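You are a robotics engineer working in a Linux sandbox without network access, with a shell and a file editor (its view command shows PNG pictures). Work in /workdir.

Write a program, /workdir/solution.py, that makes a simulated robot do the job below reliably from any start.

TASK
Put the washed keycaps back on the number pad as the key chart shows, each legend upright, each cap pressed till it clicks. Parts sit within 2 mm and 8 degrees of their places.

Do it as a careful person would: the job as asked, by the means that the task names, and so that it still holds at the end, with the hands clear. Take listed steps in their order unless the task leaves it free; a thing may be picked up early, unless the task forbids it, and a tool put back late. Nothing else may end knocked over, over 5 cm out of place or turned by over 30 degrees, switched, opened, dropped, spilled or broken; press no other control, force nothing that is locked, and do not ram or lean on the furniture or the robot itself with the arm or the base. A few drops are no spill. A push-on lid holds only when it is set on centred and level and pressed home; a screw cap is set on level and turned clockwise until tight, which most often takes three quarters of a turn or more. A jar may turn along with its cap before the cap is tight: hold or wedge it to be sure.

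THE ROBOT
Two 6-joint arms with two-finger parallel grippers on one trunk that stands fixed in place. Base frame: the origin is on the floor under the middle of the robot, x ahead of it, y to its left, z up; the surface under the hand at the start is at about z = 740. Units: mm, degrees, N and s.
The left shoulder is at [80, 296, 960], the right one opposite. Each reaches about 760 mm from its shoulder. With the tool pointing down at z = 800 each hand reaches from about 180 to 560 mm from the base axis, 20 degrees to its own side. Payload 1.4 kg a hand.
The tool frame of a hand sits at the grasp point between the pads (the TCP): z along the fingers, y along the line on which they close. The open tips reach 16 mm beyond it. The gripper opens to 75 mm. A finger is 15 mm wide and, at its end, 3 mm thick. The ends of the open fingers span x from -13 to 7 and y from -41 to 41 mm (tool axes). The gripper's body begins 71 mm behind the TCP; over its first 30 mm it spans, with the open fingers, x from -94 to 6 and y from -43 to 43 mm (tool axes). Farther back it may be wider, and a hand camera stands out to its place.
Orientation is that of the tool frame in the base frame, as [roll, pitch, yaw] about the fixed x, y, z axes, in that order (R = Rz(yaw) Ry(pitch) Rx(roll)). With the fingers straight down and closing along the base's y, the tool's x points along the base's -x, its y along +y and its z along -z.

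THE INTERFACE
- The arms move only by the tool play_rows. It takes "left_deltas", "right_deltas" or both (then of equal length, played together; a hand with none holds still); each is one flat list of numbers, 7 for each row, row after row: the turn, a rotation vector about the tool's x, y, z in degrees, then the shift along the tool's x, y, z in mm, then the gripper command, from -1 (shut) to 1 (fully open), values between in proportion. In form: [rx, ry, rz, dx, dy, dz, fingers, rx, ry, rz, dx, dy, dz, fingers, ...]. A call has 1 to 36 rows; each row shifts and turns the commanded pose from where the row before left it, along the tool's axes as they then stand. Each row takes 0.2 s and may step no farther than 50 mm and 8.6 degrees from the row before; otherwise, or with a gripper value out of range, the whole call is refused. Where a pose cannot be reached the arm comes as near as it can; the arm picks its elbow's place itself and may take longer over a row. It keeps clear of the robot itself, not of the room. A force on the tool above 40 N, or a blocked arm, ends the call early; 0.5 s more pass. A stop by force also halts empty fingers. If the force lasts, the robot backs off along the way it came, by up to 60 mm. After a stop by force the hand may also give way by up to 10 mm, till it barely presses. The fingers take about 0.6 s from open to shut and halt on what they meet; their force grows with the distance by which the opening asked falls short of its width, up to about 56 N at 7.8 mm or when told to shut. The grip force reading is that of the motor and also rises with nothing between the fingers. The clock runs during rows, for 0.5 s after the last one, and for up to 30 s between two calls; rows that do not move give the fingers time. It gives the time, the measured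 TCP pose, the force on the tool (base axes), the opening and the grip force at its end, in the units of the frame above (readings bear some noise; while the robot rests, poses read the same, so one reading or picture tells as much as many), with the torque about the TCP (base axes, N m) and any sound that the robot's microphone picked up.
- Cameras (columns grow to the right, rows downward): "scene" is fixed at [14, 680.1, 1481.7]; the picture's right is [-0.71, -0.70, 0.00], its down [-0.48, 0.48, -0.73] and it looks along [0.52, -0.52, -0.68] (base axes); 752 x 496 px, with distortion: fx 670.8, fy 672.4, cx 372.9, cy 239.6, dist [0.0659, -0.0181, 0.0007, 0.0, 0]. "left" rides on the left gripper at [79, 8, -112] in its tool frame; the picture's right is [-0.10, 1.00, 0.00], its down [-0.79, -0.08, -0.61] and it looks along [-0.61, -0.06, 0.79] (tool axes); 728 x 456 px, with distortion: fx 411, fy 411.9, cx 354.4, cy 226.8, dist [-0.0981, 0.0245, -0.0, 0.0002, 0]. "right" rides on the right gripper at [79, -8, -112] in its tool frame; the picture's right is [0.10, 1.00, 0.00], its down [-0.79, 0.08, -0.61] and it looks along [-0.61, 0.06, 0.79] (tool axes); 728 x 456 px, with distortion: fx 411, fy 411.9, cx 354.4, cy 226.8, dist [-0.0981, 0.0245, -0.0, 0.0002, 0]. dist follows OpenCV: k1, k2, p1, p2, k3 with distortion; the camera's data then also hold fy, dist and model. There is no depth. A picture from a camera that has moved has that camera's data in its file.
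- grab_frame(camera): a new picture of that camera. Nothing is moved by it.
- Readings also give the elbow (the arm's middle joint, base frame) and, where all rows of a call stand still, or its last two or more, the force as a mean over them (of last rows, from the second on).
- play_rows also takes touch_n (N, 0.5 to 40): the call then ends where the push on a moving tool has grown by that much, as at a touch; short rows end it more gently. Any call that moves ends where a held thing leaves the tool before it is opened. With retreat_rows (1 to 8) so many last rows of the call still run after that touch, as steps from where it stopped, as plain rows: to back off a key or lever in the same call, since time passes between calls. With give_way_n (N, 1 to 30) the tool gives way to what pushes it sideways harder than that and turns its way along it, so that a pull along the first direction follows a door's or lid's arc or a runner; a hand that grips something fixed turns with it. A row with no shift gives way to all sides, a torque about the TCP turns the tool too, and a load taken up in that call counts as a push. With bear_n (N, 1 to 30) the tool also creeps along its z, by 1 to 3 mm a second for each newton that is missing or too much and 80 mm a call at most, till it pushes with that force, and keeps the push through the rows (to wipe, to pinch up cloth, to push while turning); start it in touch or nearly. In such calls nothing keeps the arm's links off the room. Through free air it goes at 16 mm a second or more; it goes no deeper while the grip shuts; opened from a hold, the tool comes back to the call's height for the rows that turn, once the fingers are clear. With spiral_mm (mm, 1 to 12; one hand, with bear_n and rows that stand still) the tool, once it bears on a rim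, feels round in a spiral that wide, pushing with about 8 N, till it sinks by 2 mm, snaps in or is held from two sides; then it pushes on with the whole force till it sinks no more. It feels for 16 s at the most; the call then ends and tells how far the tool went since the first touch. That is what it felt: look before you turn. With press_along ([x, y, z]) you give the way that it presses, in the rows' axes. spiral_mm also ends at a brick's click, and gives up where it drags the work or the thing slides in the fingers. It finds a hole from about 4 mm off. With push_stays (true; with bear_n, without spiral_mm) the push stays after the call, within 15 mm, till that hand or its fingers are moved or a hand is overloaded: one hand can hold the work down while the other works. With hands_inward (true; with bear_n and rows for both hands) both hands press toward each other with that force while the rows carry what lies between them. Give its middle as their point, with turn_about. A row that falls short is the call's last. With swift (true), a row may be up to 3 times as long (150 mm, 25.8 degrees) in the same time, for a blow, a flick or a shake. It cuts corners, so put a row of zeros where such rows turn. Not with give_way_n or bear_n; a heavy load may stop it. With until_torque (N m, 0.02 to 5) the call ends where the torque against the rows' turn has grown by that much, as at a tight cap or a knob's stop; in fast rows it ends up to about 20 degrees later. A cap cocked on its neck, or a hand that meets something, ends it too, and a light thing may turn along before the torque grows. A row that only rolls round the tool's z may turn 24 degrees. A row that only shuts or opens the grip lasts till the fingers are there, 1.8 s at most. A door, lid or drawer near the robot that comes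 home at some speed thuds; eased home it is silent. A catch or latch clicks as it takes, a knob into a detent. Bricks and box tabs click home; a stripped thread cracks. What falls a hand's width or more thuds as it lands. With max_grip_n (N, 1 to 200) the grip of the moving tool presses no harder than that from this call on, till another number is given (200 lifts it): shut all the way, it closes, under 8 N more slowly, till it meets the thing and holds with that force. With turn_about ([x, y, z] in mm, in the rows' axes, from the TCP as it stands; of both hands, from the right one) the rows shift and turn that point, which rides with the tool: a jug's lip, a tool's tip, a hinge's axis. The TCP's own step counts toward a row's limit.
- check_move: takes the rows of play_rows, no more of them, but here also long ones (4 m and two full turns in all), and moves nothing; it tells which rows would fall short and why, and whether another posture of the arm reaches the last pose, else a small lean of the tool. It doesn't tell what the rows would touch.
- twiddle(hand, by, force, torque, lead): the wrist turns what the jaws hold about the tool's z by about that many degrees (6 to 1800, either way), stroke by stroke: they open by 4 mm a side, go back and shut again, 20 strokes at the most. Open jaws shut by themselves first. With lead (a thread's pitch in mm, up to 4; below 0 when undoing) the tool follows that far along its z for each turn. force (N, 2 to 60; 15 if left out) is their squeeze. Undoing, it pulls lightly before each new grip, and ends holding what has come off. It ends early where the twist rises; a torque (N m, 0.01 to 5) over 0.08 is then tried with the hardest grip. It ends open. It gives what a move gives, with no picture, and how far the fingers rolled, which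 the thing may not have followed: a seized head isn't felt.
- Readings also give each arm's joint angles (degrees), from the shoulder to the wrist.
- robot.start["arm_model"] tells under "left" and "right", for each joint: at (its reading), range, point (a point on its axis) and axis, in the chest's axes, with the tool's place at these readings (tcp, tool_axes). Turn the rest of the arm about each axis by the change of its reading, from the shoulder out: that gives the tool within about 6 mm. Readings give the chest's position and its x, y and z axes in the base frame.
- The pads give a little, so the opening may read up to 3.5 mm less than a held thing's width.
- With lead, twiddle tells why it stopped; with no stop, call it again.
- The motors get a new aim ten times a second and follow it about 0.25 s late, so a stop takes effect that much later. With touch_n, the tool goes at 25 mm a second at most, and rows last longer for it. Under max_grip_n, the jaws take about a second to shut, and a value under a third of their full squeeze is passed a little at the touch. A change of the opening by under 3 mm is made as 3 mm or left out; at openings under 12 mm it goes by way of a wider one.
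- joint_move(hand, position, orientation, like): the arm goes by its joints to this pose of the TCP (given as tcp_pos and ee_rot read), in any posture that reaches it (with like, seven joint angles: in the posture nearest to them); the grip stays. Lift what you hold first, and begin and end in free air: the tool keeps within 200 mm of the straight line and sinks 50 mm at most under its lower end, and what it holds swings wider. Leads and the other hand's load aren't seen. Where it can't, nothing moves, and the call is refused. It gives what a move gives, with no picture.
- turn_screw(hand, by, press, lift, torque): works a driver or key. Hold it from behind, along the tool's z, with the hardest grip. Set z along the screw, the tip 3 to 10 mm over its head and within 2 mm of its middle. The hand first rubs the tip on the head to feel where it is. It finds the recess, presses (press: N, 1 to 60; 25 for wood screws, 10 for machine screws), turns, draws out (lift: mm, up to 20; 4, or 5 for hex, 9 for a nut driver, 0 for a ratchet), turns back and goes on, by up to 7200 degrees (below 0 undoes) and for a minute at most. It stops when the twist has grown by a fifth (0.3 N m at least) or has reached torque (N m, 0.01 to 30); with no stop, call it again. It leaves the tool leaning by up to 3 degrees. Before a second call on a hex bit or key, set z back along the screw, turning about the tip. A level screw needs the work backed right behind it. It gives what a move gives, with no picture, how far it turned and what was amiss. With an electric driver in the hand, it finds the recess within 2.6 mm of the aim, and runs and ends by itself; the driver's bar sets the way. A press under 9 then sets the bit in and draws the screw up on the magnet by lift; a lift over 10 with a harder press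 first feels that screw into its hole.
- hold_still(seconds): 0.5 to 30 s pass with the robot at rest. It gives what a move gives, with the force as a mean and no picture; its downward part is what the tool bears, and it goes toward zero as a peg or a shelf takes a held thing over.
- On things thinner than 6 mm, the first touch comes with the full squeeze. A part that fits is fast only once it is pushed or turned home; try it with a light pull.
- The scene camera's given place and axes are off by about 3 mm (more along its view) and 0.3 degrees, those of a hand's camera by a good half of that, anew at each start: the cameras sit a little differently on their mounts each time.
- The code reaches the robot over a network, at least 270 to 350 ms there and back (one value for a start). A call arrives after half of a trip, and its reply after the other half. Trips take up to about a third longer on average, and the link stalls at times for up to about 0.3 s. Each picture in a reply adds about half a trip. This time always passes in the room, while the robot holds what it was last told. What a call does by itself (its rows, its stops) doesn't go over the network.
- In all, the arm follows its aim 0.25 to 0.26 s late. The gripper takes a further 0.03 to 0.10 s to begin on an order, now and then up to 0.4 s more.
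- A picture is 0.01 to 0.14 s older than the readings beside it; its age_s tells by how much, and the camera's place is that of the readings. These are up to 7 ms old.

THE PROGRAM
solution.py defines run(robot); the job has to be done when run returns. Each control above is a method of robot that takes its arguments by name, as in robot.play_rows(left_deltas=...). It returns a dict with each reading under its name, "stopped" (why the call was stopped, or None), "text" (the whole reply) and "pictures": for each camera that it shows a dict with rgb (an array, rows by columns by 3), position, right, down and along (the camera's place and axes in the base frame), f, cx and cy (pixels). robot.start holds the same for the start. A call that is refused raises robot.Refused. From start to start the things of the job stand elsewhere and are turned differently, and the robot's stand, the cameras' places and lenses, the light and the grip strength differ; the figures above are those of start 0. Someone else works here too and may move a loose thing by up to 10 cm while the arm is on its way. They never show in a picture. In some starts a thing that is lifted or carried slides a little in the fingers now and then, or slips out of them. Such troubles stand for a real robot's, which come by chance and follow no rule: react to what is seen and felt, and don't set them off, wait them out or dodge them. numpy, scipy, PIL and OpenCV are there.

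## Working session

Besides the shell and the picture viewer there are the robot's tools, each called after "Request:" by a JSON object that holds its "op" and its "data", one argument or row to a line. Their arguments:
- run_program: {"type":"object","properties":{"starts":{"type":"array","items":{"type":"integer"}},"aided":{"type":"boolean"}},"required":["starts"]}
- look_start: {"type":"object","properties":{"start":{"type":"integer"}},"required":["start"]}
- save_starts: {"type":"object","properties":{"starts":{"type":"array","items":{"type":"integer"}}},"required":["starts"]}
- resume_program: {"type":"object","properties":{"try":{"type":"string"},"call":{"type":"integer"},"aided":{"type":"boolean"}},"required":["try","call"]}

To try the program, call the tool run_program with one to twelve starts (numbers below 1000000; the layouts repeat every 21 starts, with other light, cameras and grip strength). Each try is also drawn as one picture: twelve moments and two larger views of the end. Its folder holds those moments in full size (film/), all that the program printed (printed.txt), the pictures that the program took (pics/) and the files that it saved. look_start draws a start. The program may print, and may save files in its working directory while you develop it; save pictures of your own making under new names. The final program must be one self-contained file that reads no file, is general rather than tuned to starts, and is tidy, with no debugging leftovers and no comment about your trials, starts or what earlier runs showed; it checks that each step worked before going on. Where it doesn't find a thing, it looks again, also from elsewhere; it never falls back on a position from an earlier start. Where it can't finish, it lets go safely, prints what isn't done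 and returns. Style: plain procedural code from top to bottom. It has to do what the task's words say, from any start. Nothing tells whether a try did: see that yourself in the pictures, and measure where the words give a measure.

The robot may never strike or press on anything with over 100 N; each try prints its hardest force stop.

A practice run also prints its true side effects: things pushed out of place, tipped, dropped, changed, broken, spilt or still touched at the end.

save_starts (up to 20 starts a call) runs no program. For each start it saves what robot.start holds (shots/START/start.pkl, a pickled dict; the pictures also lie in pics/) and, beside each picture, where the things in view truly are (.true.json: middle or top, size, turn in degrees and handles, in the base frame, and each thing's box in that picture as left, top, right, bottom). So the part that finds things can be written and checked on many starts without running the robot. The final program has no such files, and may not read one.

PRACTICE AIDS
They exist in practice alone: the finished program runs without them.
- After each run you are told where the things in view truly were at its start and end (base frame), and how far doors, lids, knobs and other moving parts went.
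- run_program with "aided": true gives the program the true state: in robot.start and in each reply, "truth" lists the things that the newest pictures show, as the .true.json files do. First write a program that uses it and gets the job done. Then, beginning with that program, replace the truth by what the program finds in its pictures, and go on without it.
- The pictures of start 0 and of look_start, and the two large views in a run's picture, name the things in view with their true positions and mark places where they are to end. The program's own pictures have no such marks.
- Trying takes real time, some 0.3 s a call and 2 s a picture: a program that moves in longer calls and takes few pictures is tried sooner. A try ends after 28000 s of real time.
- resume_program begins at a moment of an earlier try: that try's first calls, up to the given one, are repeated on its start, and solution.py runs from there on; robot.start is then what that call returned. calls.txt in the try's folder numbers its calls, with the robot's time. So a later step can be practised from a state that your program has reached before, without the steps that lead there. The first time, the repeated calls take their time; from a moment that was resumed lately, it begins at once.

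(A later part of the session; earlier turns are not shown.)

Request:
{"op": "run_program", "data": {
  "starts": [0,1,2,3,4,5,6,7,9,10,11,12],
  "aided": true
}}

```text
start 0: the program ran to its end; ended at 1752 s after 790 calls; force stops 0; side effects: none; picture: runs/028_start0/film.png
truly, at the start (base frame, mm): num lock keycap middle [635.0, 254.0, 746.0], turned 15.0 degrees; slash keycap middle [377.0, 325.0, 746.0], turned 52.0 degrees; star keycap middle [479.0, 14.0, 746.0], turned -69.0 degrees; minus keycap middle [410.0, 136.0, 746.0], turned -19.0 degrees; digit seven keycap middle [592.0, -151.0, 746.0], turned 129.0 degrees; digit eight keycap middle [533.0, 415.0, 746.0], turned -42.0 degrees; digit nine keycap middle [354.0, 164.0, 746.0], turned 82.0 degrees; plus keycap middle [273.0, 6.0, 746.0], turned 119.0 degrees; digit four keycap middle [642.0, 459.0, 746.0], turned 68.0 degrees; digit five keycap middle [565.0, -191.0, 746.0], turned -156.0 degrees; digit six keycap middle [453.0, 396.0, 746.0], turned -145.0 degrees; digit one keycap middle [352.0, 258.0, 746.0], turned -70.0 degrees; digit two keycap middle [518.0, 38.0, 746.0], turned -160.0 degrees; digit three keycap middle [542.0, 310.0, 746.0], turned -102.0 degrees; enter keycap middle [513.0, 242.0, 746.0], turned -4.0 degrees; digit zero keycap middle [399.0, 227.0, 746.0], turned -49.0 degrees
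truly, at the end (base frame, mm): num lock keycap middle [562.0, 177.0, 770.0], turned -90.0 degrees; slash keycap middle [561.0, 158.0, 770.0], turned 89.0 degrees; star keycap middle [561.0, 139.0, 770.0], turned -92.0 degrees; minus keycap middle [387.0, 164.0, 748.0], turned 121.0 degrees; digit seven keycap middle [543.0, 177.0, 770.0], turned -89.0 degrees; digit eight keycap middle [584.0, 240.0, 748.0], turned -110.0 degrees; digit nine keycap middle [542.0, 139.0, 770.0], turned -88.0 degrees; plus keycap middle [273.0, 6.0, 746.0], turned 119.0 degrees; digit four keycap middle [524.0, 178.0, 770.0], turned -89.0 degrees; digit five keycap middle [523.0, 158.0, 770.0], turned -92.0 degrees; digit six keycap middle [523.0, 139.0, 770.0], turned -92.0 degrees; digit one keycap middle [504.0, 178.0, 770.0], turned -92.0 degrees; digit two keycap middle [504.0, 159.0, 770.0], turned -90.0 degrees; digit three keycap middle [504.0, 140.0, 770.0], turned -91.0 degrees; enter keycap middle [494.0, 121.0, 770.0], turned -92.0 degrees; decimal point keycap middle [485.0, 140.0, 770.0], turned -91.0 degrees
truly, parts that move: digit zero switch stem slides from 0 (shut) to 3 (open) mm: -0 at the start, -0 to -0 on the way, -0 at the end; decimal point switch stem slides from 0 (shut) to 3 (open) mm: -0 at the start, -0 to -0 on the way, -0 at the end; enter switch stem slides from 0 (shut) to 3 (open) mm: -0 at the start, -0 to -0 on the way, -0 at the end; digit one switch stem slides from 0 (shut) to 3 (open) mm: -0 at the start, -0 to -0 on the way, -0 at the end; digit four switch stem slides from 0 (shut) to 3 (open) mm: -0 at the start, -0 to -0 on the way, -0 at the end; digit seven switch stem slides from 0 (shut) to 3 (open) mm: -0 at the start, -0 to -0 on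 the way, -0 at the end; num lock switch stem slides from 0 (shut) to 3 (open) mm: -0 at the start, -0 to -0 on the way, -0 at the end; slash switch stem slides from 0 (shut) to 3 (open) mm: -0 at the start, -0 to -0 on the way, -0 at the end

start 1: the program ran to its end; ended at 1564 s after 699 calls; force stops 0; side effects: none; picture: runs/028_start1/film.png
truly, at the start (base frame, mm): num lock keycap middle [363.0, 133.0, 746.0], turned -89.0 degrees; slash keycap middle [438.0, 302.0, 746.0], turned -154.0 degrees; star keycap middle [357.0, 375.0, 746.0], turned 168.0 degrees; minus keycap middle [539.0, 288.0, 746.0], turned 176.0 degrees; digit seven keycap middle [336.0, 74.0, 746.0], turned 74.0 degrees; digit eight keycap middle [558.0, 226.0, 746.0], turned -171.0 degrees; digit nine keycap middle [594.0, -207.0, 746.0], turned -140.0 degrees; plus keycap middle [454.0, -62.0, 746.0], turned -145.0 degrees; digit four keycap middle [600.0, 226.0, 746.0], turned 144.0 degrees; digit five keycap middle [639.0, -176.0, 746.0], turned 5.0 degrees; digit six keycap middle [501.0, 267.0, 746.0], turned -131.0 degrees; digit one keycap middle [505.0, 223.0, 746.0], turned 155.0 degrees; digit two keycap middle [549.0, -28.0, 746.0], turned -17.0 degrees; digit three keycap middle [441.0, 10.0, 746.0], turned -59.0 degrees; enter keycap middle [514.0, 376.0, 746.0], turned -97.0 degrees; digit zero keycap middle [523.0, -145.0, 746.0], turned 168.0 degrees
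truly, at the end (base frame, mm): num lock keycap middle [561.0, 126.0, 770.0], turned -90.0 degrees; slash keycap middle [561.0, 107.0, 770.0], turned -89.0 degrees; star keycap middle [561.0, 88.0, 770.0], turned -89.0 degrees; minus keycap middle [561.0, 69.0, 770.0], turned -89.0 degrees; digit seven keycap middle [542.0, 126.0, 770.0], turned -91.0 degrees; digit eight keycap middle [542.0, 107.0, 770.0], turned -88.0 degrees; digit nine keycap middle [542.0, 88.0, 770.0], turned -89.0 degrees; plus keycap middle [532.0, 69.0, 770.0], turned -90.0 degrees; digit four keycap middle [523.0, 126.0, 770.0], turned -91.0 degrees; digit five keycap middle [693.0, -151.0, 746.0], turned 1.0 degrees; digit six keycap middle [523.0, 88.0, 770.0], turned -92.0 degrees; digit one keycap middle [504.0, 126.0, 770.0], turned -90.0 degrees; digit two keycap middle [504.0, 107.0, 770.0], turned -91.0 degrees; digit three keycap middle [504.0, 88.0, 770.0], turned -88.0 degrees; enter keycap middle [494.0, 69.0, 770.0], turned -90.0 degrees; digit zero keycap middle [485.0, 117.0, 770.0], turned 89.0 degrees
truly, parts that move: enter switch stem slides from 0 (shut) to 3 (open) mm: -0 at the start, -0 to -0 on the way, -0 at the end; minus switch stem slides from 0 (shut) to 3 (open) mm: -0 at the start, -0 to -0 on the way, -0 at the end; digit one switch stem slides from 0 (shut) to 3 (open) mm: -0 at the start, -0 to -0 on the way, -0 at the end; digit two switch stem slides from 0 (shut) to 3 (open) mm: -0 at the start, -0 to -0 on the way, -0 at the end; decimal point switch stem slides from 0 (shut) to 3 (open) mm: -0 at the start, -0 to -0 on the way, -0 at the end; digit zero switch stem slides from 0 (shut) to 3 (open) mm: -0 at the start, -0 to -0 on the way, -0 at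 the end; digit four switch stem slides from 0 (shut) to 3 (open) mm: -0 at the start, -0 to 3.2 on the way, 3.2 at the end; num lock switch stem slides from 0 (shut) to 3 (open) mm: -0 at the start, -0 to -0 on the way, -0 at the end

start 2: the program ran to its end; ended at 1665 s after 750 calls; force stops 0; side effects: none; picture: runs/028_start2/film.png
truly, at the start (base frame, mm): num lock keycap middle [536.0, 195.0, 746.0], turned 56.0 degrees; star keycap middle [546.0, 400.0, 746.0], turned 71.0 degrees; minus keycap middle [541.0, -220.0, 746.0], turned -169.0 degrees; digit seven keycap middle [550.0, -75.0, 746.0], turned 68.0 degrees; digit eight keycap middle [511.0, 266.0, 746.0], turned 28.0 degrees; digit nine keycap middle [414.0, 71.0, 746.0], turned -154.0 degrees; plus keycap middle [658.0, -239.0, 746.0], turned 25.0 degrees; digit four keycap middle [379.0, 207.0, 746.0], turned 120.0 degrees; digit five keycap middle [462.0, -39.0, 746.0], turned 165.0 degrees; digit six keycap middle [596.0, -28.0, 746.0], turned -22.0 degrees; digit one keycap middle [361.0, 334.0, 746.0], turned -112.0 degrees; digit two keycap middle [550.0, 269.0, 746.0], turned 82.0 degrees; digit three keycap middle [500.0, -75.0, 746.0], turned -83.0 degrees; enter keycap middle [449.0, 152.0, 746.0], turned 53.0 degrees; digit zero keycap middle [481.0, -262.0, 746.0], turned -144.0 degrees; decimal point keycap middle [520.0, -114.0, 746.0], turned -97.0 degrees
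truly, at the end (base frame, mm): num lock keycap middle [563.0, 77.0, 770.0], turned -91.0 degrees; slash keycap middle [563.0, 58.0, 770.0], turned 93.0 degrees; star keycap middle [563.0, 39.0, 770.0], turned -94.0 degrees; minus keycap middle [563.0, 20.0, 770.0], turned -87.0 degrees; digit seven keycap middle [544.0, 77.0, 770.0], turned -94.0 degrees; digit eight keycap middle [544.0, 58.0, 770.0], turned -89.0 degrees; digit nine keycap middle [544.0, 39.0, 770.0], turned -91.0 degrees; plus keycap middle [534.0, 20.0, 770.0], turned -90.0 degrees; digit four keycap middle [525.0, 77.0, 770.0], turned -88.0 degrees; digit five keycap middle [525.0, 58.0, 770.0], turned -93.0 degrees; digit six keycap middle [525.0, 39.0, 770.0], turned -88.0 degrees; digit one keycap middle [506.0, 77.0, 770.0], turned -91.0 degrees; digit two keycap middle [506.0, 58.0, 770.0], turned -90.0 degrees; digit three keycap middle [506.0, 39.0, 770.0], turned -90.0 degrees; enter keycap middle [496.0, 20.0, 770.0], turned -93.0 degrees; digit zero keycap middle [487.0, 68.0, 770.0], turned -92.0 degrees
truly, parts that move: digit zero switch stem slides from 0 (shut) to 3 (open) mm: -0 at the start, -0 to -0 on the way, -0 at the end; decimal point switch stem slides from 0 (shut) to 3 (open) mm: -0 at the start, -0 to -0 on the way, -0 at the end; enter switch stem slides from 0 (shut) to 3 (open) mm: -0 at the start, -0 to -0 on the way, -0 at the end; plus switch stem slides from 0 (shut) to 3 (open) mm: -0 at the start, -0 to -0 on the way, -0 at the end; digit seven switch stem slides from 0 (shut) to 3 (open) mm: -0 at the start, -0 to -0 on the way, -0 at the end; star switch stem slides from 0 (shut) to 3 (open) mm: -0 at the start, -0 to 3.2 on the way, -0 at the end; digit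 one switch stem slides from 0 (shut) to 3 (open) mm: -0 at the start, -0 to -0 on the way, -0 at the end; digit four switch stem slides from 0 (shut) to 3 (open) mm: -0 at the start, -0 to -0 on the way, -0 at the end

start 3: the program ran to its end; ended at 1765 s after 775 calls; force stops 0; side effects: none; picture: runs/028_start3/film.png
truly, at the start (base frame, mm): num lock keycap middle [429.0, 182.0, 746.0], turned -167.0 degrees; slash keycap middle [435.0, 132.0, 746.0], turned -103.0 degrees; star keycap middle [298.0, 193.0, 746.0], turned 87.0 degrees; minus keycap middle [413.0, -57.0, 746.0], turned 49.0 degrees; digit seven keycap middle [579.0, -160.0, 746.0], turned -26.0 degrees; digit eight keycap middle [391.0, 293.0, 746.0], turned -167.0 degrees; digit nine keycap middle [388.0, 112.0, 746.0], turned -131.0 degrees; plus keycap middle [612.0, -52.0, 746.0], turned -164.0 degrees; digit four keycap middle [581.0, 267.0, 746.0], turned 112.0 degrees; digit five keycap middle [323.0, -33.0, 746.0], turned -84.0 degrees; digit six keycap middle [713.0, 331.0, 746.0], turned -90.0 degrees; digit one keycap middle [544.0, 307.0, 746.0], turned -90.0 degrees; digit two keycap middle [565.0, -72.0, 746.0], turned -18.0 degrees; digit three keycap middle [561.0, 195.0, 746.0], turned 53.0 degrees; enter keycap middle [477.0, 269.0, 746.0], turned -22.0 degrees; digit zero keycap middle [355.0, -139.0, 746.0], turned 115.0 degrees
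truly, at the end (base frame, mm): num lock keycap middle [561.0, 77.0, 770.0], turned -91.0 degrees; slash keycap middle [561.0, 58.0, 770.0], turned -93.0 degrees; star keycap middle [561.0, 39.0, 770.0], turned -91.0 degrees; minus keycap middle [561.0, 20.0, 770.0], turned -89.0 degrees; digit seven keycap middle [542.0, 77.0, 770.0], turned -92.0 degrees; digit eight keycap middle [391.0, 293.0, 746.0], turned -167.0 degrees; digit nine keycap middle [542.0, 39.0, 770.0], turned -89.0 degrees; plus keycap middle [532.0, 20.0, 770.0], turned -91.0 degrees; digit four keycap middle [523.0, 77.0, 770.0], turned -91.0 degrees; digit five keycap middle [523.0, 58.0, 770.0], turned -90.0 degrees; digit six keycap middle [523.0, 39.0, 770.0], turned -91.0 degrees; digit one keycap middle [504.0, 77.0, 770.0], turned -90.0 degrees; digit two keycap middle [504.0, 58.0, 770.0], turned -90.0 degrees; digit three keycap middle [504.0, 39.0, 770.0], turned -91.0 degrees; enter keycap middle [494.0, 20.0, 770.0], turned -90.0 degrees; digit zero keycap middle [485.0, 68.0, 770.0], turned 91.0 degrees

start 4: the program crashed; ended at 1692 s after 850 calls; force stops 0; side effects: none; picture: runs/028_start4/film.png
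truly, at the start (base frame, mm): num lock keycap middle [687.0, 328.0, 746.0], turned 31.0 degrees; slash keycap middle [331.0, 266.0, 746.0], turned 158.0 degrees; star keycap middle [535.0, 205.0, 746.0], turned 114.0 degrees; minus keycap middle [372.0, -184.0, 746.0], turned -46.0 degrees; digit seven keycap middle [465.0, 153.0, 746.0], turned 126.0 degrees; digit eight keycap middle [421.0, 127.0, 746.0], turned 97.0 degrees; digit nine keycap middle [474.0, -54.0, 746.0], turned 41.0 degrees; plus keycap middle [318.0, -90.0, 746.0], turned 114.0 degrees; digit four keycap middle [310.0, 80.0, 746.0], turned 149.0 degrees; digit five keycap middle [475.0, -123.0, 746.0], turned 11.0 degrees; digit six keycap middle [515.0, 156.0, 746.0], turned 76.0 degrees; digit one keycap middle [346.0, 381.0, 746.0], turned -160.0 degrees; digit two keycap middle [478.0, -198.0, 746.0], turned 163.0 degrees; digit three keycap middle [523.0, -83.0, 746.0], turned -64.0 degrees; enter keycap middle [668.0, 255.0, 746.0], turned -56.0 degrees; digit zero keycap middle [575.0, -126.0, 746.0], turned 132.0 degrees
truly, at the end (base frame, mm): num lock keycap middle [687.0, 328.0, 746.0], turned 31.0 degrees; slash keycap middle [453.0, 15.0, 748.0], turned 16.0 degrees; star keycap middle [534.0, 59.0, 768.0], turned -92.0 degrees; minus keycap middle [424.0, -32.0, 746.0], turned -126.0 degrees; digit seven keycap middle [465.0, 153.0, 746.0], turned 126.0 degrees; digit eight keycap middle [420.0, 61.0, 746.0], turned -131.0 degrees; digit nine keycap middle [542.0, 40.0, 770.0], turned -91.0 degrees; plus keycap middle [547.0, 12.0, 762.0], turned 179.0 degrees; digit five keycap middle [475.0, -123.0, 746.0], turned 11.0 degrees; digit six keycap middle [515.0, 156.0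, 746.0], turned 76.0 degrees; digit one keycap middle [346.0, 381.0, 746.0], turned -160.0 degrees; digit two keycap middle [478.0, -198.0, 746.0], turned 163.0 degrees; digit three keycap middle [523.0, -83.0, 746.0], turned -64.0 degrees; enter keycap middle [668.0, 255.0, 746.0], turned -56.0 degrees; digit zero keycap middle [575.0, -126.0, 746.0], turned 132.0 degrees; decimal point keycap middle [379.0, -97.0, 746.0], turned -151.0 degrees
Traceback (most recent call last):
  File "solution.py", line 1575, in run
    work()
    ~~~~^^
  File "solution.py", line 1501, in work
    hand = pick(cap)
  File "solution.py", line 1312, in pick
    reach(hand, shift(0, 0, lift - excess) @ cap.T @ grasp.grip, 9, (1.3, 1.5, 0.6))
    ~~~~~^^^^^^^^^^^^^^^^^^^^^^^^^^^^^^^^^^^^^^^^^^^^^^^^^^^^^^^^^^^^^^^^^^^^^^^^^^^
  File "solution.py", line 566, in reach
    settle(hand, goal if error(goal) < 0.75 else joints_for(hand, T), height)
    ~~~~~~^^^^^^^^^^^^^^^^^^^^^^^^^^^^^^^^^^^^^^^^^^^^^^^^^^^^^^^^^^^^^^^^^^^
  File "solution.py", line 543, in settle
    play(hand, start + [top + (q - top) * part for part in (0, 0, 0.35, 0.65, 0.87, 1)])
    ~~~~^^^^^^^^^^^^^^^^^^^^^^^^^^^^^^^^^^^^^^^^^^^^^^^^^^^^^^^^^^^^^^^^^^^^^^^^^^^^^^^^
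  File "solution.py", line 502, in play
    send(hand, aims + aims[-1:] + path[-1:])
    ~~~~^^^^^^^^^^^^^^^^^^^^^^^^^^^^^^^^^^^^
  File "solution.py", line 473, in send
    take_reading(S.robot.play_rows(**{hand + "_deltas": np.ravel(rows[first:first + 36]).tolist()}, **options))
                 ~~~~~~~~~~~~~~~~~^^^^^^^^^^^^^^^^^^^^^^^^^^^^^^^^^^^^^^^^^^^^^^^^^^^^^^^^^^^^^^^^^^^^^^^^^^^^
  File "solution.py", line 1524, in call
    if self.n > MAX_CALLS: raise RuntimeError('too many calls')
                           ^^^^^^^^^^^^^^^^^^^^^^^^^^^^^^^^^^^^
RuntimeError: too many calls

start 5: the program crashed; ended at 1836 s after 850 calls; force stops 0; side effects: none; picture: runs/028_start5/film.png
truly, at the start (base frame, mm): num lock keycap middle [584.0, 174.0, 746.0], turned 19.0 degrees; slash keycap middle [514.0, 139.0, 746.0], turned 59.0 degrees; star keycap middle [312.0, 193.0, 746.0], turned 50.0 degrees; minus keycap middle [422.0, 153.0, 746.0], turned 9.0 degrees; digit seven keycap middle [492.0, -179.0, 746.0], turned -24.0 degrees; digit eight keycap middle [456.0, -49.0, 746.0], turned -100.0 degrees; digit nine keycap middle [291.0, 90.0, 746.0], turned -49.0 degrees; plus keycap middle [519.0, -232.0, 746.0], turned -72.0 degrees; digit four keycap middle [409.0, 30.0, 746.0], turned 26.0 degrees; digit five keycap middle [600.0, -146.0, 746.0], turned -112.0 degrees; digit six keycap middle [604.0, 329.0, 746.0], turned -138.0 degrees; digit one keycap middle [343.0, 18.0, 746.0], turned 139.0 degrees; digit two keycap middle [548.0, 236.0, 746.0], turned 85.0 degrees; digit three keycap middle [417.0, -73.0, 746.0], turned 93.0 degrees; enter keycap middle [574.0, 412.0, 746.0], turned -123.0 degrees; digit zero keycap middle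 [608.0, -61.0, 746.0], turned 61.0 degrees
truly, at the end (base frame, mm): star keycap middle [562.0, 36.0, 770.0], turned -91.0 degrees; minus keycap middle [562.0, 17.0, 770.0], turned -91.0 degrees; digit nine keycap middle [543.0, 36.0, 770.0], turned -92.0 degrees; plus keycap middle [533.0, 17.0, 770.0], turned -90.0 degrees; digit five keycap middle [524.0, 56.0, 770.0], turned -92.0 degrees; digit six keycap middle [524.0, 37.0, 770.0], turned -90.0 degrees; digit three keycap middle [505.0, 37.0, 770.0], turned -89.0 degrees; enter keycap middle [495.0, 18.0, 770.0], turned -92.0 degrees; digit zero keycap middle [608.0, -61.0, 746.0], turned 61.0 degrees; decimal point keycap middle [484.0, -62.0, 746.0], turned -140.0 degrees; number pad middle [530.0, 46.0, 750.0], turned -91.0 degrees; scrap tray middle [361.0, -625.0, 751.0], turned -90.0 degrees; new fan middle [234.0, -635.0, 747.0], turned -78.0 degrees; key chart middle [778.0, -28.0, 873.0], turned -95.0 degrees; mini computer middle [279.0, -800.0, 772.0], turned -90.0 degrees; broken fan middle [419.0, -800.0, 747.0], turned -90.0 degrees
truly, parts that move: digit zero switch stem slides from 0 (shut) to 3 (open) mm: -0 at the start, -0 to -0 on the way, -0 at the end; decimal point switch stem slides from 0 (shut) to 3 (open) mm: -0 at the start, -0 to -0 on the way, -0 at the end
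Traceback (most recent call last):
  File "solution.py", line 1575, in run
    work()
    ~~~~^^
  File "solution.py", line 1501, in work
    hand = pick(cap)
  File "solution.py", line 1312, in pick
    reach(hand, shift(0, 0, lift - excess) @ cap.T @ grasp.grip, 9, (1.3, 1.5, 0.6))
    ~~~~~^^^^^^^^^^^^^^^^^^^^^^^^^^^^^^^^^^^^^^^^^^^^^^^^^^^^^^^^^^^^^^^^^^^^^^^^^^^
  File "solution.py", line 566, in reach
    settle(hand, goal if error(goal) < 0.75 else joints_for(hand, T), height)
    ~~~~~~^^^^^^^^^^^^^^^^^^^^^^^^^^^^^^^^^^^^^^^^^^^^^^^^^^^^^^^^^^^^^^^^^^^
  File "solution.py", line 543, in settle
    play(hand, start + [top + (q - top) * part for part in (0, 0, 0.35, 0.65, 0.87, 1)])
    ~~~~^^^^^^^^^^^^^^^^^^^^^^^^^^^^^^^^^^^^^^^^^^^^^^^^^^^^^^^^^^^^^^^^^^^^^^^^^^^^^^^^
  File "solution.py", line 502, in play
    send(hand, aims + aims[-1:] + path[-1:])
    ~~~~^^^^^^^^^^^^^^^^^^^^^^^^^^^^^^^^^^^^
  File "solution.py", line 473, in send
    take_reading(S.robot.play_rows(**{hand + "_deltas": np.ravel(rows[first:first + 36]).tolist()}, **options))
                 ~~~~~~~~~~~~~~~~~^^^^^^^^^^^^^^^^^^^^^^^^^^^^^^^^^^^^^^^^^^^^^^^^^^^^^^^^^^^^^^^^^^^^^^^^^^^^
  File "solution.py", line 1524, in call
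    if self.n > MAX_CALLS: raise RuntimeError('too many calls')
                           ^^^^^^^^^^^^^^^^^^^^^^^^^^^^^^^^^^^^
RuntimeError: too many calls

start 6: the program crashed; ended at 1869 s after 850 calls; force stops 0; side effects: np dot is still touched; picture: runs/028_start6/film.png
truly, at the start (base frame, mm): num lock keycap middle [541.0, 316.0, 746.0], turned 179.0 degrees; slash keycap middle [593.0, 336.0, 746.0], turned -170.0 degrees; star keycap middle [351.0, 299.0, 746.0], turned -167.0 degrees; minus keycap middle [404.0, 18.0, 746.0], turned 98.0 degrees; digit seven keycap middle [590.0, -125.0, 746.0], turned 124.0 degrees; digit eight keycap middle [474.0, 73.0, 746.0], turned -91.0 degrees; digit nine keycap middle [369.0, 244.0, 746.0], turned 56.0 degrees; plus keycap middle [491.0, -147.0, 746.0], turned 133.0 degrees; digit four keycap middle [401.0, 100.0, 746.0], turned 151.0 degrees; digit five keycap middle [502.0, -45.0, 746.0], turned -121.0 degrees; digit six keycap middle [625.0, 62.0, 746.0], turned -61.0 degrees; digit one keycap middle [611.0, -14.0, 746.0], turned -50.0 degrees; digit two keycap middle [420.0, 316.0, 746.0], turned 18.0 degrees; digit three keycap middle [421.0, 204.0, 746.0], turned 99.0 degrees; enter keycap middle [500.0, 492.0, 746.0], turned 50.0 degrees; digit zero keycap middle [552.0, 27.0, 746.0], turned -13.0 degrees
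truly, at the end (base frame, mm): digit one keycap middle [504.0, 177.0, 770.0], turned -91.0 degrees; digit two keycap middle [504.0, 158.0, 770.0], turned -92.0 degrees; digit three keycap middle [504.0, 139.0, 770.0], turned -92.0 degrees; enter keycap middle [494.0, 120.0, 770.0], turned -90.0 degrees; digit zero keycap middle [552.0, 27.0, 746.0], turned -13.0 degrees; decimal point keycap middle [480.0, -2.0, 746.0], turned -170.0 degrees; number pad middle [529.0, 148.0, 750.0], turned -91.0 degrees; new fan middle [234.0, -535.0, 747.0], turned -78.0 degrees; scrap tray middle [361.0, -525.0, 751.0], turned -90.0 degrees; mini computer middle [279.0, -700.0, 772.0], turned -90.0 degrees; key chart middle [756.0, 150.0, 873.0], turned -89.0 degrees; broken fan middle [419.0, -700.0, 747.0], turned -90.0 degrees; leaflet middle [588.0, -700.0, 873.0], turned -90.0 degrees; fan screw middle [334.0, -845.0, 759.0], turned -90.0 degrees; yellow cross screwdriver middle [237.0, -860.0, 755.0], turned -60.0 degrees
Traceback (most recent call last):
  File "solution.py", line 1575, in run
    work()
    ~~~~^^
  File "solution.py", line 1501, in work
    hand = pick(cap)
  File "solution.py", line 1328, in pick
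    see_held(hand, snapshot(hand), cap, [own_gripper(hand)])
                   ~~~~~~~~^^^^^^
  File "solution.py", line 608, in snapshot
    reply = S.robot.grab_frame(camera=hand)
  File "solution.py", line 1524, in call
    if self.n > MAX_CALLS: raise RuntimeError('too many calls')
                           ^^^^^^^^^^^^^^^^^^^^^^^^^^^^^^^^^^^^
RuntimeError: too many calls

start 7: the program crashed; ended at 1844 s after 850 calls; force stops 0; side effects: none; picture: runs/028_start7/film.png
truly, at the start (base frame, mm): num lock keycap middle [560.0, 278.0, 746.0], turned 55.0 degrees; slash keycap middle [334.0, 292.0, 746.0], turned 87.0 degrees; star keycap middle [513.0, 258.0, 746.0], turned -87.0 degrees; minus keycap middle [426.0, 108.0, 746.0], turned 17.0 degrees; digit eight keycap middle [307.0, 217.0, 746.0], turned 42.0 degrees; digit nine keycap middle [340.0, -41.0, 746.0], turned -179.0 degrees; plus keycap middle [405.0, 158.0, 746.0], turned -102.0 degrees; digit four keycap middle [468.0, 394.0, 746.0], turned -148.0 degrees; digit five keycap middle [594.0, 2.0, 746.0], turned 116.0 degrees; digit six keycap middle [518.0, -19.0, 746.0], turned -138.0 degrees; digit one keycap middle [627.0, 416.0, 746.0], turned 178.0 degrees; digit two keycap middle [509.0, 369.0, 746.0], turned 118.0 degrees; digit three keycap middle [360.0, 77.0, 746.0], turned -176.0 degrees; enter keycap middle [487.0, 48.0, 746.0], turned -85.0 degrees; digit zero keycap middle [400.0, 215.0, 746.0], turned 17.0 degrees; decimal point keycap middle [588.0, -141.0, 746.0], turned -9.0 degrees
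truly, at the end (base frame, mm): num lock keycap middle [447.0, 269.0, 746.0], turned 128.0 degrees; slash keycap middle [551.0, 163.0, 770.0], turned 91.0 degrees; star keycap middle [551.0, 144.0, 770.0], turned -87.0 degrees; minus keycap middle [552.0, 125.0, 770.0], turned -90.0 degrees; digit seven keycap middle [744.0, -96.0, 746.0], turned -117.0 degrees; digit eight keycap middle [532.0, 163.0, 770.0], turned -90.0 degrees; digit nine keycap middle [532.0, 144.0, 770.0], turned -91.0 degrees; plus keycap middle [523.0, 125.0, 770.0], turned -89.0 degrees; digit four keycap middle [513.0, 182.0, 770.0], turned -89.0 degrees; digit five keycap middle [513.0, 163.0, 770.0], turned -87.0 degrees; digit six keycap middle [513.0, 144.0, 770.0], turned -89.0 degrees; digit one keycap middle [494.0, 181.0, 770.0], turned -90.0 degrees; digit two keycap middle [494.0, 162.0, 770.0], turned -90.0 degrees; digit three keycap middle [499.0, -5.0, 746.0], turned -54.0 degrees; enter keycap middle [485.0, 124.0, 770.0], turned -87.0 degrees; digit zero keycap middle [475.0, 172.0, 770.0], turned 90.0 degrees
truly, parts that move: minus switch stem slides from 0 (shut) to 3 (open) mm: -0 at the start, -0 to -0 on the way, -0 at the end
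Traceback (most recent call last):
  File "solution.py", line 1575, in run
    work()
    ~~~~^^
  File "solution.py", line 1501, in work
    hand = pick(cap)
  File "solution.py", line 1306, in pick
    grasp = hover_over(cap)
  File "solution.py", line 1285, in hover_over
    look(grasp.hand)
    ~~~~^^^^^^^^^^^^
  File "solution.py", line 966, in look
    picture = snapshot(hand)
  File "solution.py", line 608, in snapshot
    reply = S.robot.grab_frame(camera=hand)
  File "solution.py", line 1524, in call
    if self.n > MAX_CALLS: raise RuntimeError('too many calls')
                           ^^^^^^^^^^^^^^^^^^^^^^^^^^^^^^^^^^^^
RuntimeError: too many calls

start 9: the program ran to its end; ended at 1564 s after 719 calls; force stops 0; side effects: none; picture: runs/028_start9/film.png
truly, at the start (base frame, mm): num lock keycap middle [625.0, 209.0, 746.0], turned 10.0 degrees; slash keycap middle [434.0, 89.0, 746.0], turned 135.0 degrees; star keycap middle [569.0, 323.0, 746.0], turned 134.0 degrees; minus keycap middle [632.0, 4.0, 746.0], turned -92.0 degrees; digit seven keycap middle [492.0, -156.0, 746.0], turned -143.0 degrees; digit eight keycap middle [435.0, 215.0, 746.0], turned -166.0 degrees; digit nine keycap middle [607.0, -158.0, 746.0], turned -97.0 degrees; plus keycap middle [338.0, -201.0, 746.0], turned -72.0 degrees; digit four keycap middle [352.0, 71.0, 746.0], turned 77.0 degrees; digit five keycap middle [628.0, -247.0, 746.0], turned -10.0 degrees; digit six keycap middle [585.0, 368.0, 746.0], turned -168.0 degrees; digit one keycap middle [349.0, -20.0, 746.0], turned 1.0 degrees; digit two keycap middle [561.0, 160.0, 746.0], turned -41.0 degrees; digit three keycap middle [494.0, 188.0, 746.0], turned 39.0 degrees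; enter keycap middle [499.0, -61.0, 746.0], turned -122.0 degrees; digit zero keycap middle [581.0, -224.0, 746.0], turned -134.0 degrees
truly, at the end (base frame, mm): num lock keycap middle [562.0, 78.0, 770.0], turned -90.0 degrees; slash keycap middle [562.0, 58.0, 770.0], turned 93.0 degrees; star keycap middle [562.0, 39.0, 770.0], turned -88.0 degrees; minus keycap middle [632.0, 4.0, 746.0], turned -92.0 degrees; digit seven keycap middle [543.0, 77.0, 770.0], turned -90.0 degrees; digit eight keycap middle [543.0, 58.0, 770.0], turned -89.0 degrees; digit nine keycap middle [543.0, 39.0, 770.0], turned -88.0 degrees; plus keycap middle [534.0, 20.0, 770.0], turned -89.0 degrees; digit four keycap middle [524.0, 77.0, 770.0], turned -88.0 degrees; digit five keycap middle [524.0, 58.0, 770.0], turned -88.0 degrees; digit six keycap middle [524.0, 39.0, 770.0], turned -93.0 degrees; digit one keycap middle [505.0, 77.0, 770.0], turned -92.0 degrees; digit two keycap middle [505.0, 58.0, 770.0], turned -88.0 degrees; digit three keycap middle [505.0, 39.0, 770.0], turned -87.0 degrees; enter keycap middle [496.0, 20.0, 770.0], turned -90.0 degrees; digit zero keycap middle [486.0, 67.0, 770.0], turned -89.0 degrees

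start 10: the program crashed; ended at 1930 s after 850 calls; force stops 0; side effects: np k2 is still touched; picture: runs/028_start10/film.png
truly, at the start (base frame, mm): num lock keycap middle [578.0, 143.0, 746.0], turned 99.0 degrees; slash keycap middle [372.0, 14.0, 746.0], turned 79.0 degrees; star keycap middle [489.0, 326.0, 746.0], turned 57.0 degrees; minus keycap middle [427.0, -74.0, 746.0], turned -89.0 degrees; digit seven keycap middle [389.0, -46.0, 746.0], turned 3.0 degrees; digit eight keycap middle [537.0, 334.0, 746.0], turned 37.0 degrees; digit nine keycap middle [340.0, 196.0, 746.0], turned -98.0 degrees; plus keycap middle [530.0, -57.0, 746.0], turned 51.0 degrees; digit four keycap middle [653.0, 254.0, 746.0], turned 159.0 degrees; digit five keycap middle [526.0, -250.0, 746.0], turned -177.0 degrees; digit six keycap middle [449.0, 167.0, 746.0], turned -23.0 degrees; digit one keycap middle [553.0, 246.0, 746.0], turned -177.0 degrees; digit two keycap middle [319.0, 46.0, 746.0], turned 102.0 degrees; digit three keycap middle [544.0, -168.0, 746.0], turned 80.0 degrees; enter keycap middle [497.0, -124.0, 746.0], turned -56.0 degrees; digit zero keycap middle [382.0, 65.0, 746.0], turned -61.0 degrees
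truly, at the end (base frame, mm): num lock keycap middle [561.0, 78.0, 770.0], turned -90.0 degrees; slash keycap middle [449.0, 6.0, 748.0], turned 88.0 degrees; star keycap middle [569.0, 128.0, 746.0], turned -16.0 degrees; minus keycap middle [561.0, 21.0, 770.0], turned -90.0 degrees; digit seven keycap middle [542.0, 78.0, 770.0], turned -90.0 degrees; digit eight keycap middle [542.0, 59.0, 770.0], turned -93.0 degrees; digit nine keycap middle [542.0, 40.0, 770.0], turned -91.0 degrees; plus keycap middle [533.0, 21.0, 770.0], turned -91.0 degrees; digit four keycap middle [523.0, 78.0, 770.0], turned -89.0 degrees; digit five keycap middle [523.0, 59.0, 770.0], turned -86.0 degrees; digit six keycap middle [523.0, 40.0, 770.0], turned -86.0 degrees; digit one keycap middle [553.0, 246.0, 746.0], turned -177.0 degrees; digit two keycap middle [329.0, 30.0, 768.0], turned -168.0 degrees; digit three keycap middle [504.0, 40.0, 770.0], turned -90.0 degrees; enter keycap middle [494.0, 21.0, 770.0], turned -91.0 degrees; digit zero keycap middle [382.0, 65.0, 746.0], turned -61.0 degrees
Traceback (most recent call last):
  File "solution.py", line 1575, in run
    work()
    ~~~~^^
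  File "solution.py", line 1503, in work
    seat_cap(hand)
    ~~~~~~~~^^^^^^
  File "solution.py", line 1419, in seat_cap
    travel(hand, above(25))
    ~~~~~~^^^^^^^^^^^^^^^^^
  File "solution.py", line 1178, in travel
    go(hand, T)
    ~~^^^^^^^^^
  File "solution.py", line 1168, in go
    play(hand, path)
    ~~~~^^^^^^^^^^^^
  File "solution.py", line 502, in play
    send(hand, aims + aims[-1:] + path[-1:])
    ~~~~^^^^^^^^^^^^^^^^^^^^^^^^^^^^^^^^^^^^
  File "solution.py", line 473, in send
    take_reading(S.robot.play_rows(**{hand + "_deltas": np.ravel(rows[first:first + 36]).tolist()}, **options))
                 ~~~~~~~~~~~~~~~~~^^^^^^^^^^^^^^^^^^^^^^^^^^^^^^^^^^^^^^^^^^^^^^^^^^^^^^^^^^^^^^^^^^^^^^^^^^^^
  File "solution.py", line 1524, in call
    if self.n > MAX_CALLS: raise RuntimeError('too many calls')
                           ^^^^^^^^^^^^^^^^^^^^^^^^^^^^^^^^^^^^
RuntimeError: too many calls

start 11: the program crashed; ended at 1861 s after 850 calls; force stops 0; side effects: np k0 is still touched; picture: runs/028_start11/film.png
truly, at the start (base frame, mm): num lock keycap middle [523.0, 175.0, 746.0], turned -88.0 degrees; slash keycap middle [396.0, -51.0, 746.0], turned -100.0 degrees; star keycap middle [455.0, 338.0, 746.0], turned 170.0 degrees; minus keycap middle [378.0, 25.0, 746.0], turned -120.0 degrees; digit seven keycap middle [477.0, -113.0, 746.0], turned 91.0 degrees; digit eight keycap middle [508.0, -71.0, 746.0], turned 97.0 degrees; digit nine keycap middle [354.0, 242.0, 746.0], turned 20.0 degrees; plus keycap middle [559.0, -221.0, 746.0], turned 100.0 degrees; digit four keycap middle [419.0, 62.0, 746.0], turned -82.0 degrees; digit five keycap middle [449.0, -210.0, 746.0], turned -143.0 degrees; digit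 six keycap middle [595.0, 215.0, 746.0], turned 126.0 degrees; digit one keycap middle [443.0, 155.0, 746.0], turned 137.0 degrees; digit two keycap middle [701.0, 334.0, 746.0], turned -83.0 degrees; digit three keycap middle [612.0, 130.0, 746.0], turned 26.0 degrees; enter keycap middle [583.0, 384.0, 746.0], turned -60.0 degrees; digit zero keycap middle [499.0, -166.0, 746.0], turned -141.0 degrees
truly, at the end (base frame, mm): num lock keycap middle [563.0, 76.0, 770.0], turned -89.0 degrees; slash keycap middle [562.0, 57.0, 770.0], turned -90.0 degrees; star keycap middle [562.0, 38.0, 770.0], turned -90.0 degrees; minus keycap middle [562.0, 19.0, 770.0], turned -92.0 degrees; digit seven keycap middle [543.0, 76.0, 770.0], turned -92.0 degrees; digit eight keycap middle [480.0, -52.0, 746.0], turned -16.0 degrees; digit nine keycap middle [543.0, 38.0, 770.0], turned -91.0 degrees; plus keycap middle [534.0, 19.0, 770.0], turned -90.0 degrees; digit four keycap middle [524.0, 77.0, 770.0], turned -90.0 degrees; digit five keycap middle [524.0, 57.0, 770.0], turned -95.0 degrees; digit six keycap middle [524.0, 38.0, 770.0], turned -93.0 degrees; digit one keycap middle [480.0, 83.0, 764.0], turned 5.0 degrees; digit two keycap middle [701.0, 334.0, 746.0], turned -83.0 degrees; digit three keycap middle [505.0, 39.0, 770.0], turned -91.0 degrees; enter keycap middle [496.0, 20.0, 770.0], turned -90.0 degrees; digit zero keycap middle [473.0, 153.0, 766.0], turned -111.0 degrees
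Traceback (most recent call last):
  File "solution.py", line 1575, in run
    work()
    ~~~~^^
  File "solution.py", line 1503, in work
    seat_cap(hand)
    ~~~~~~~~^^^^^^
  File "solution.py", line 1419, in seat_cap
    travel(hand, above(25))
    ~~~~~~^^^^^^^^^^^^^^^^^
  File "solution.py", line 1178, in travel
    go(hand, T)
    ~~^^^^^^^^^
  File "solution.py", line 1168, in go
    play(hand, path)
    ~~~~^^^^^^^^^^^^
  File "solution.py", line 502, in play
    send(hand, aims + aims[-1:] + path[-1:])
    ~~~~^^^^^^^^^^^^^^^^^^^^^^^^^^^^^^^^^^^^
  File "solution.py", line 473, in send
    take_reading(S.robot.play_rows(**{hand + "_deltas": np.ravel(rows[first:first + 36]).tolist()}, **options))
                 ~~~~~~~~~~~~~~~~~^^^^^^^^^^^^^^^^^^^^^^^^^^^^^^^^^^^^^^^^^^^^^^^^^^^^^^^^^^^^^^^^^^^^^^^^^^^^
  File "solution.py", line 1524, in call
    if self.n > MAX_CALLS: raise RuntimeError('too many calls')
                           ^^^^^^^^^^^^^^^^^^^^^^^^^^^^^^^^^^^^
RuntimeError: too many calls

start 12: the program ran to its end; ended at 1917 s after 849 calls; force stops 0; side effects: none; picture: runs/028_start12/film.png
truly, at the start (base frame, mm): num lock keycap middle [633.0, 298.0, 746.0], turned -180.0 degrees; slash keycap middle [576.0, 231.0, 746.0], turned 129.0 degrees; star keycap middle [462.0, 389.0, 746.0], turned 137.0 degrees; minus keycap middle [501.0, -48.0, 746.0], turned 26.0 degrees; digit seven keycap middle [651.0, -200.0, 746.0], turned 46.0 degrees; digit eight keycap middle [468.0, 293.0, 746.0], turned -123.0 degrees; digit nine keycap middle [535.0, -191.0, 746.0], turned -10.0 degrees; plus keycap middle [637.0, -251.0, 746.0], turned 103.0 degrees; digit four keycap middle [521.0, 215.0, 746.0], turned -29.0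 degrees; digit five keycap middle [354.0, -56.0, 746.0], turned -112.0 degrees; digit six keycap middle [339.0, 56.0, 746.0], turned -39.0 degrees; digit one keycap middle [642.0, 24.0, 746.0], turned -7.0 degrees; digit two keycap middle [374.0, 214.0, 746.0], turned 130.0 degrees; digit three keycap middle [394.0, -254.0, 746.0], turned 168.0 degrees; enter keycap middle [415.0, 175.0, 746.0], turned 13.0 degrees; digit zero keycap middle [424.0, 101.0, 746.0], turned -37.0 degrees
truly, at the end (base frame, mm): enter keycap middle [495.0, 18.0, 770.0], turned -92.0 degrees; scrap tray middle [361.0, -625.0, 751.0], turned -90.0 degrees; new fan middle [234.0, -635.0, 747.0], turned -78.0 degrees; mini computer middle [279.0, -800.0, 772.0], turned -90.0 degrees
truly, parts that move: digit zero switch stem slides from 0 (shut) to 3 (open) mm: -0 at the start, -0 to -0 on the way, -0 at the end; digit seven switch stem slides from 0 (shut) to 3 (open) mm: -0 at the start, -0 to -0 on the way, -0 at the end; num lock switch stem slides from 0 (shut) to 3 (open) mm: -0 at the start, -0 to -0 on the way, -0 at the end; digit one switch stem slides from 0 (shut) to 3 (open) mm: -0 at the start, -0 to -0 on the way, -0 at the end; enter switch stem slides from 0 (shut) to 3 (open) mm: -0 at the start, -0 to -0 on the way, -0 at the end; minus switch stem slides from 0 (shut) to 3 (open) mm: -0 at the start, -0 to 2.9 on the way, 2.9 at the end; star switch stem slides from 0 (shut) to 3 (open) mm: -0 at the start, -0 to 3.2 on the way, -0 at the end; plus switch stem slides from 0 (shut) to 3 (open) mm: -0 at the start, -0 to -0 on the way, -0 at the end
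```

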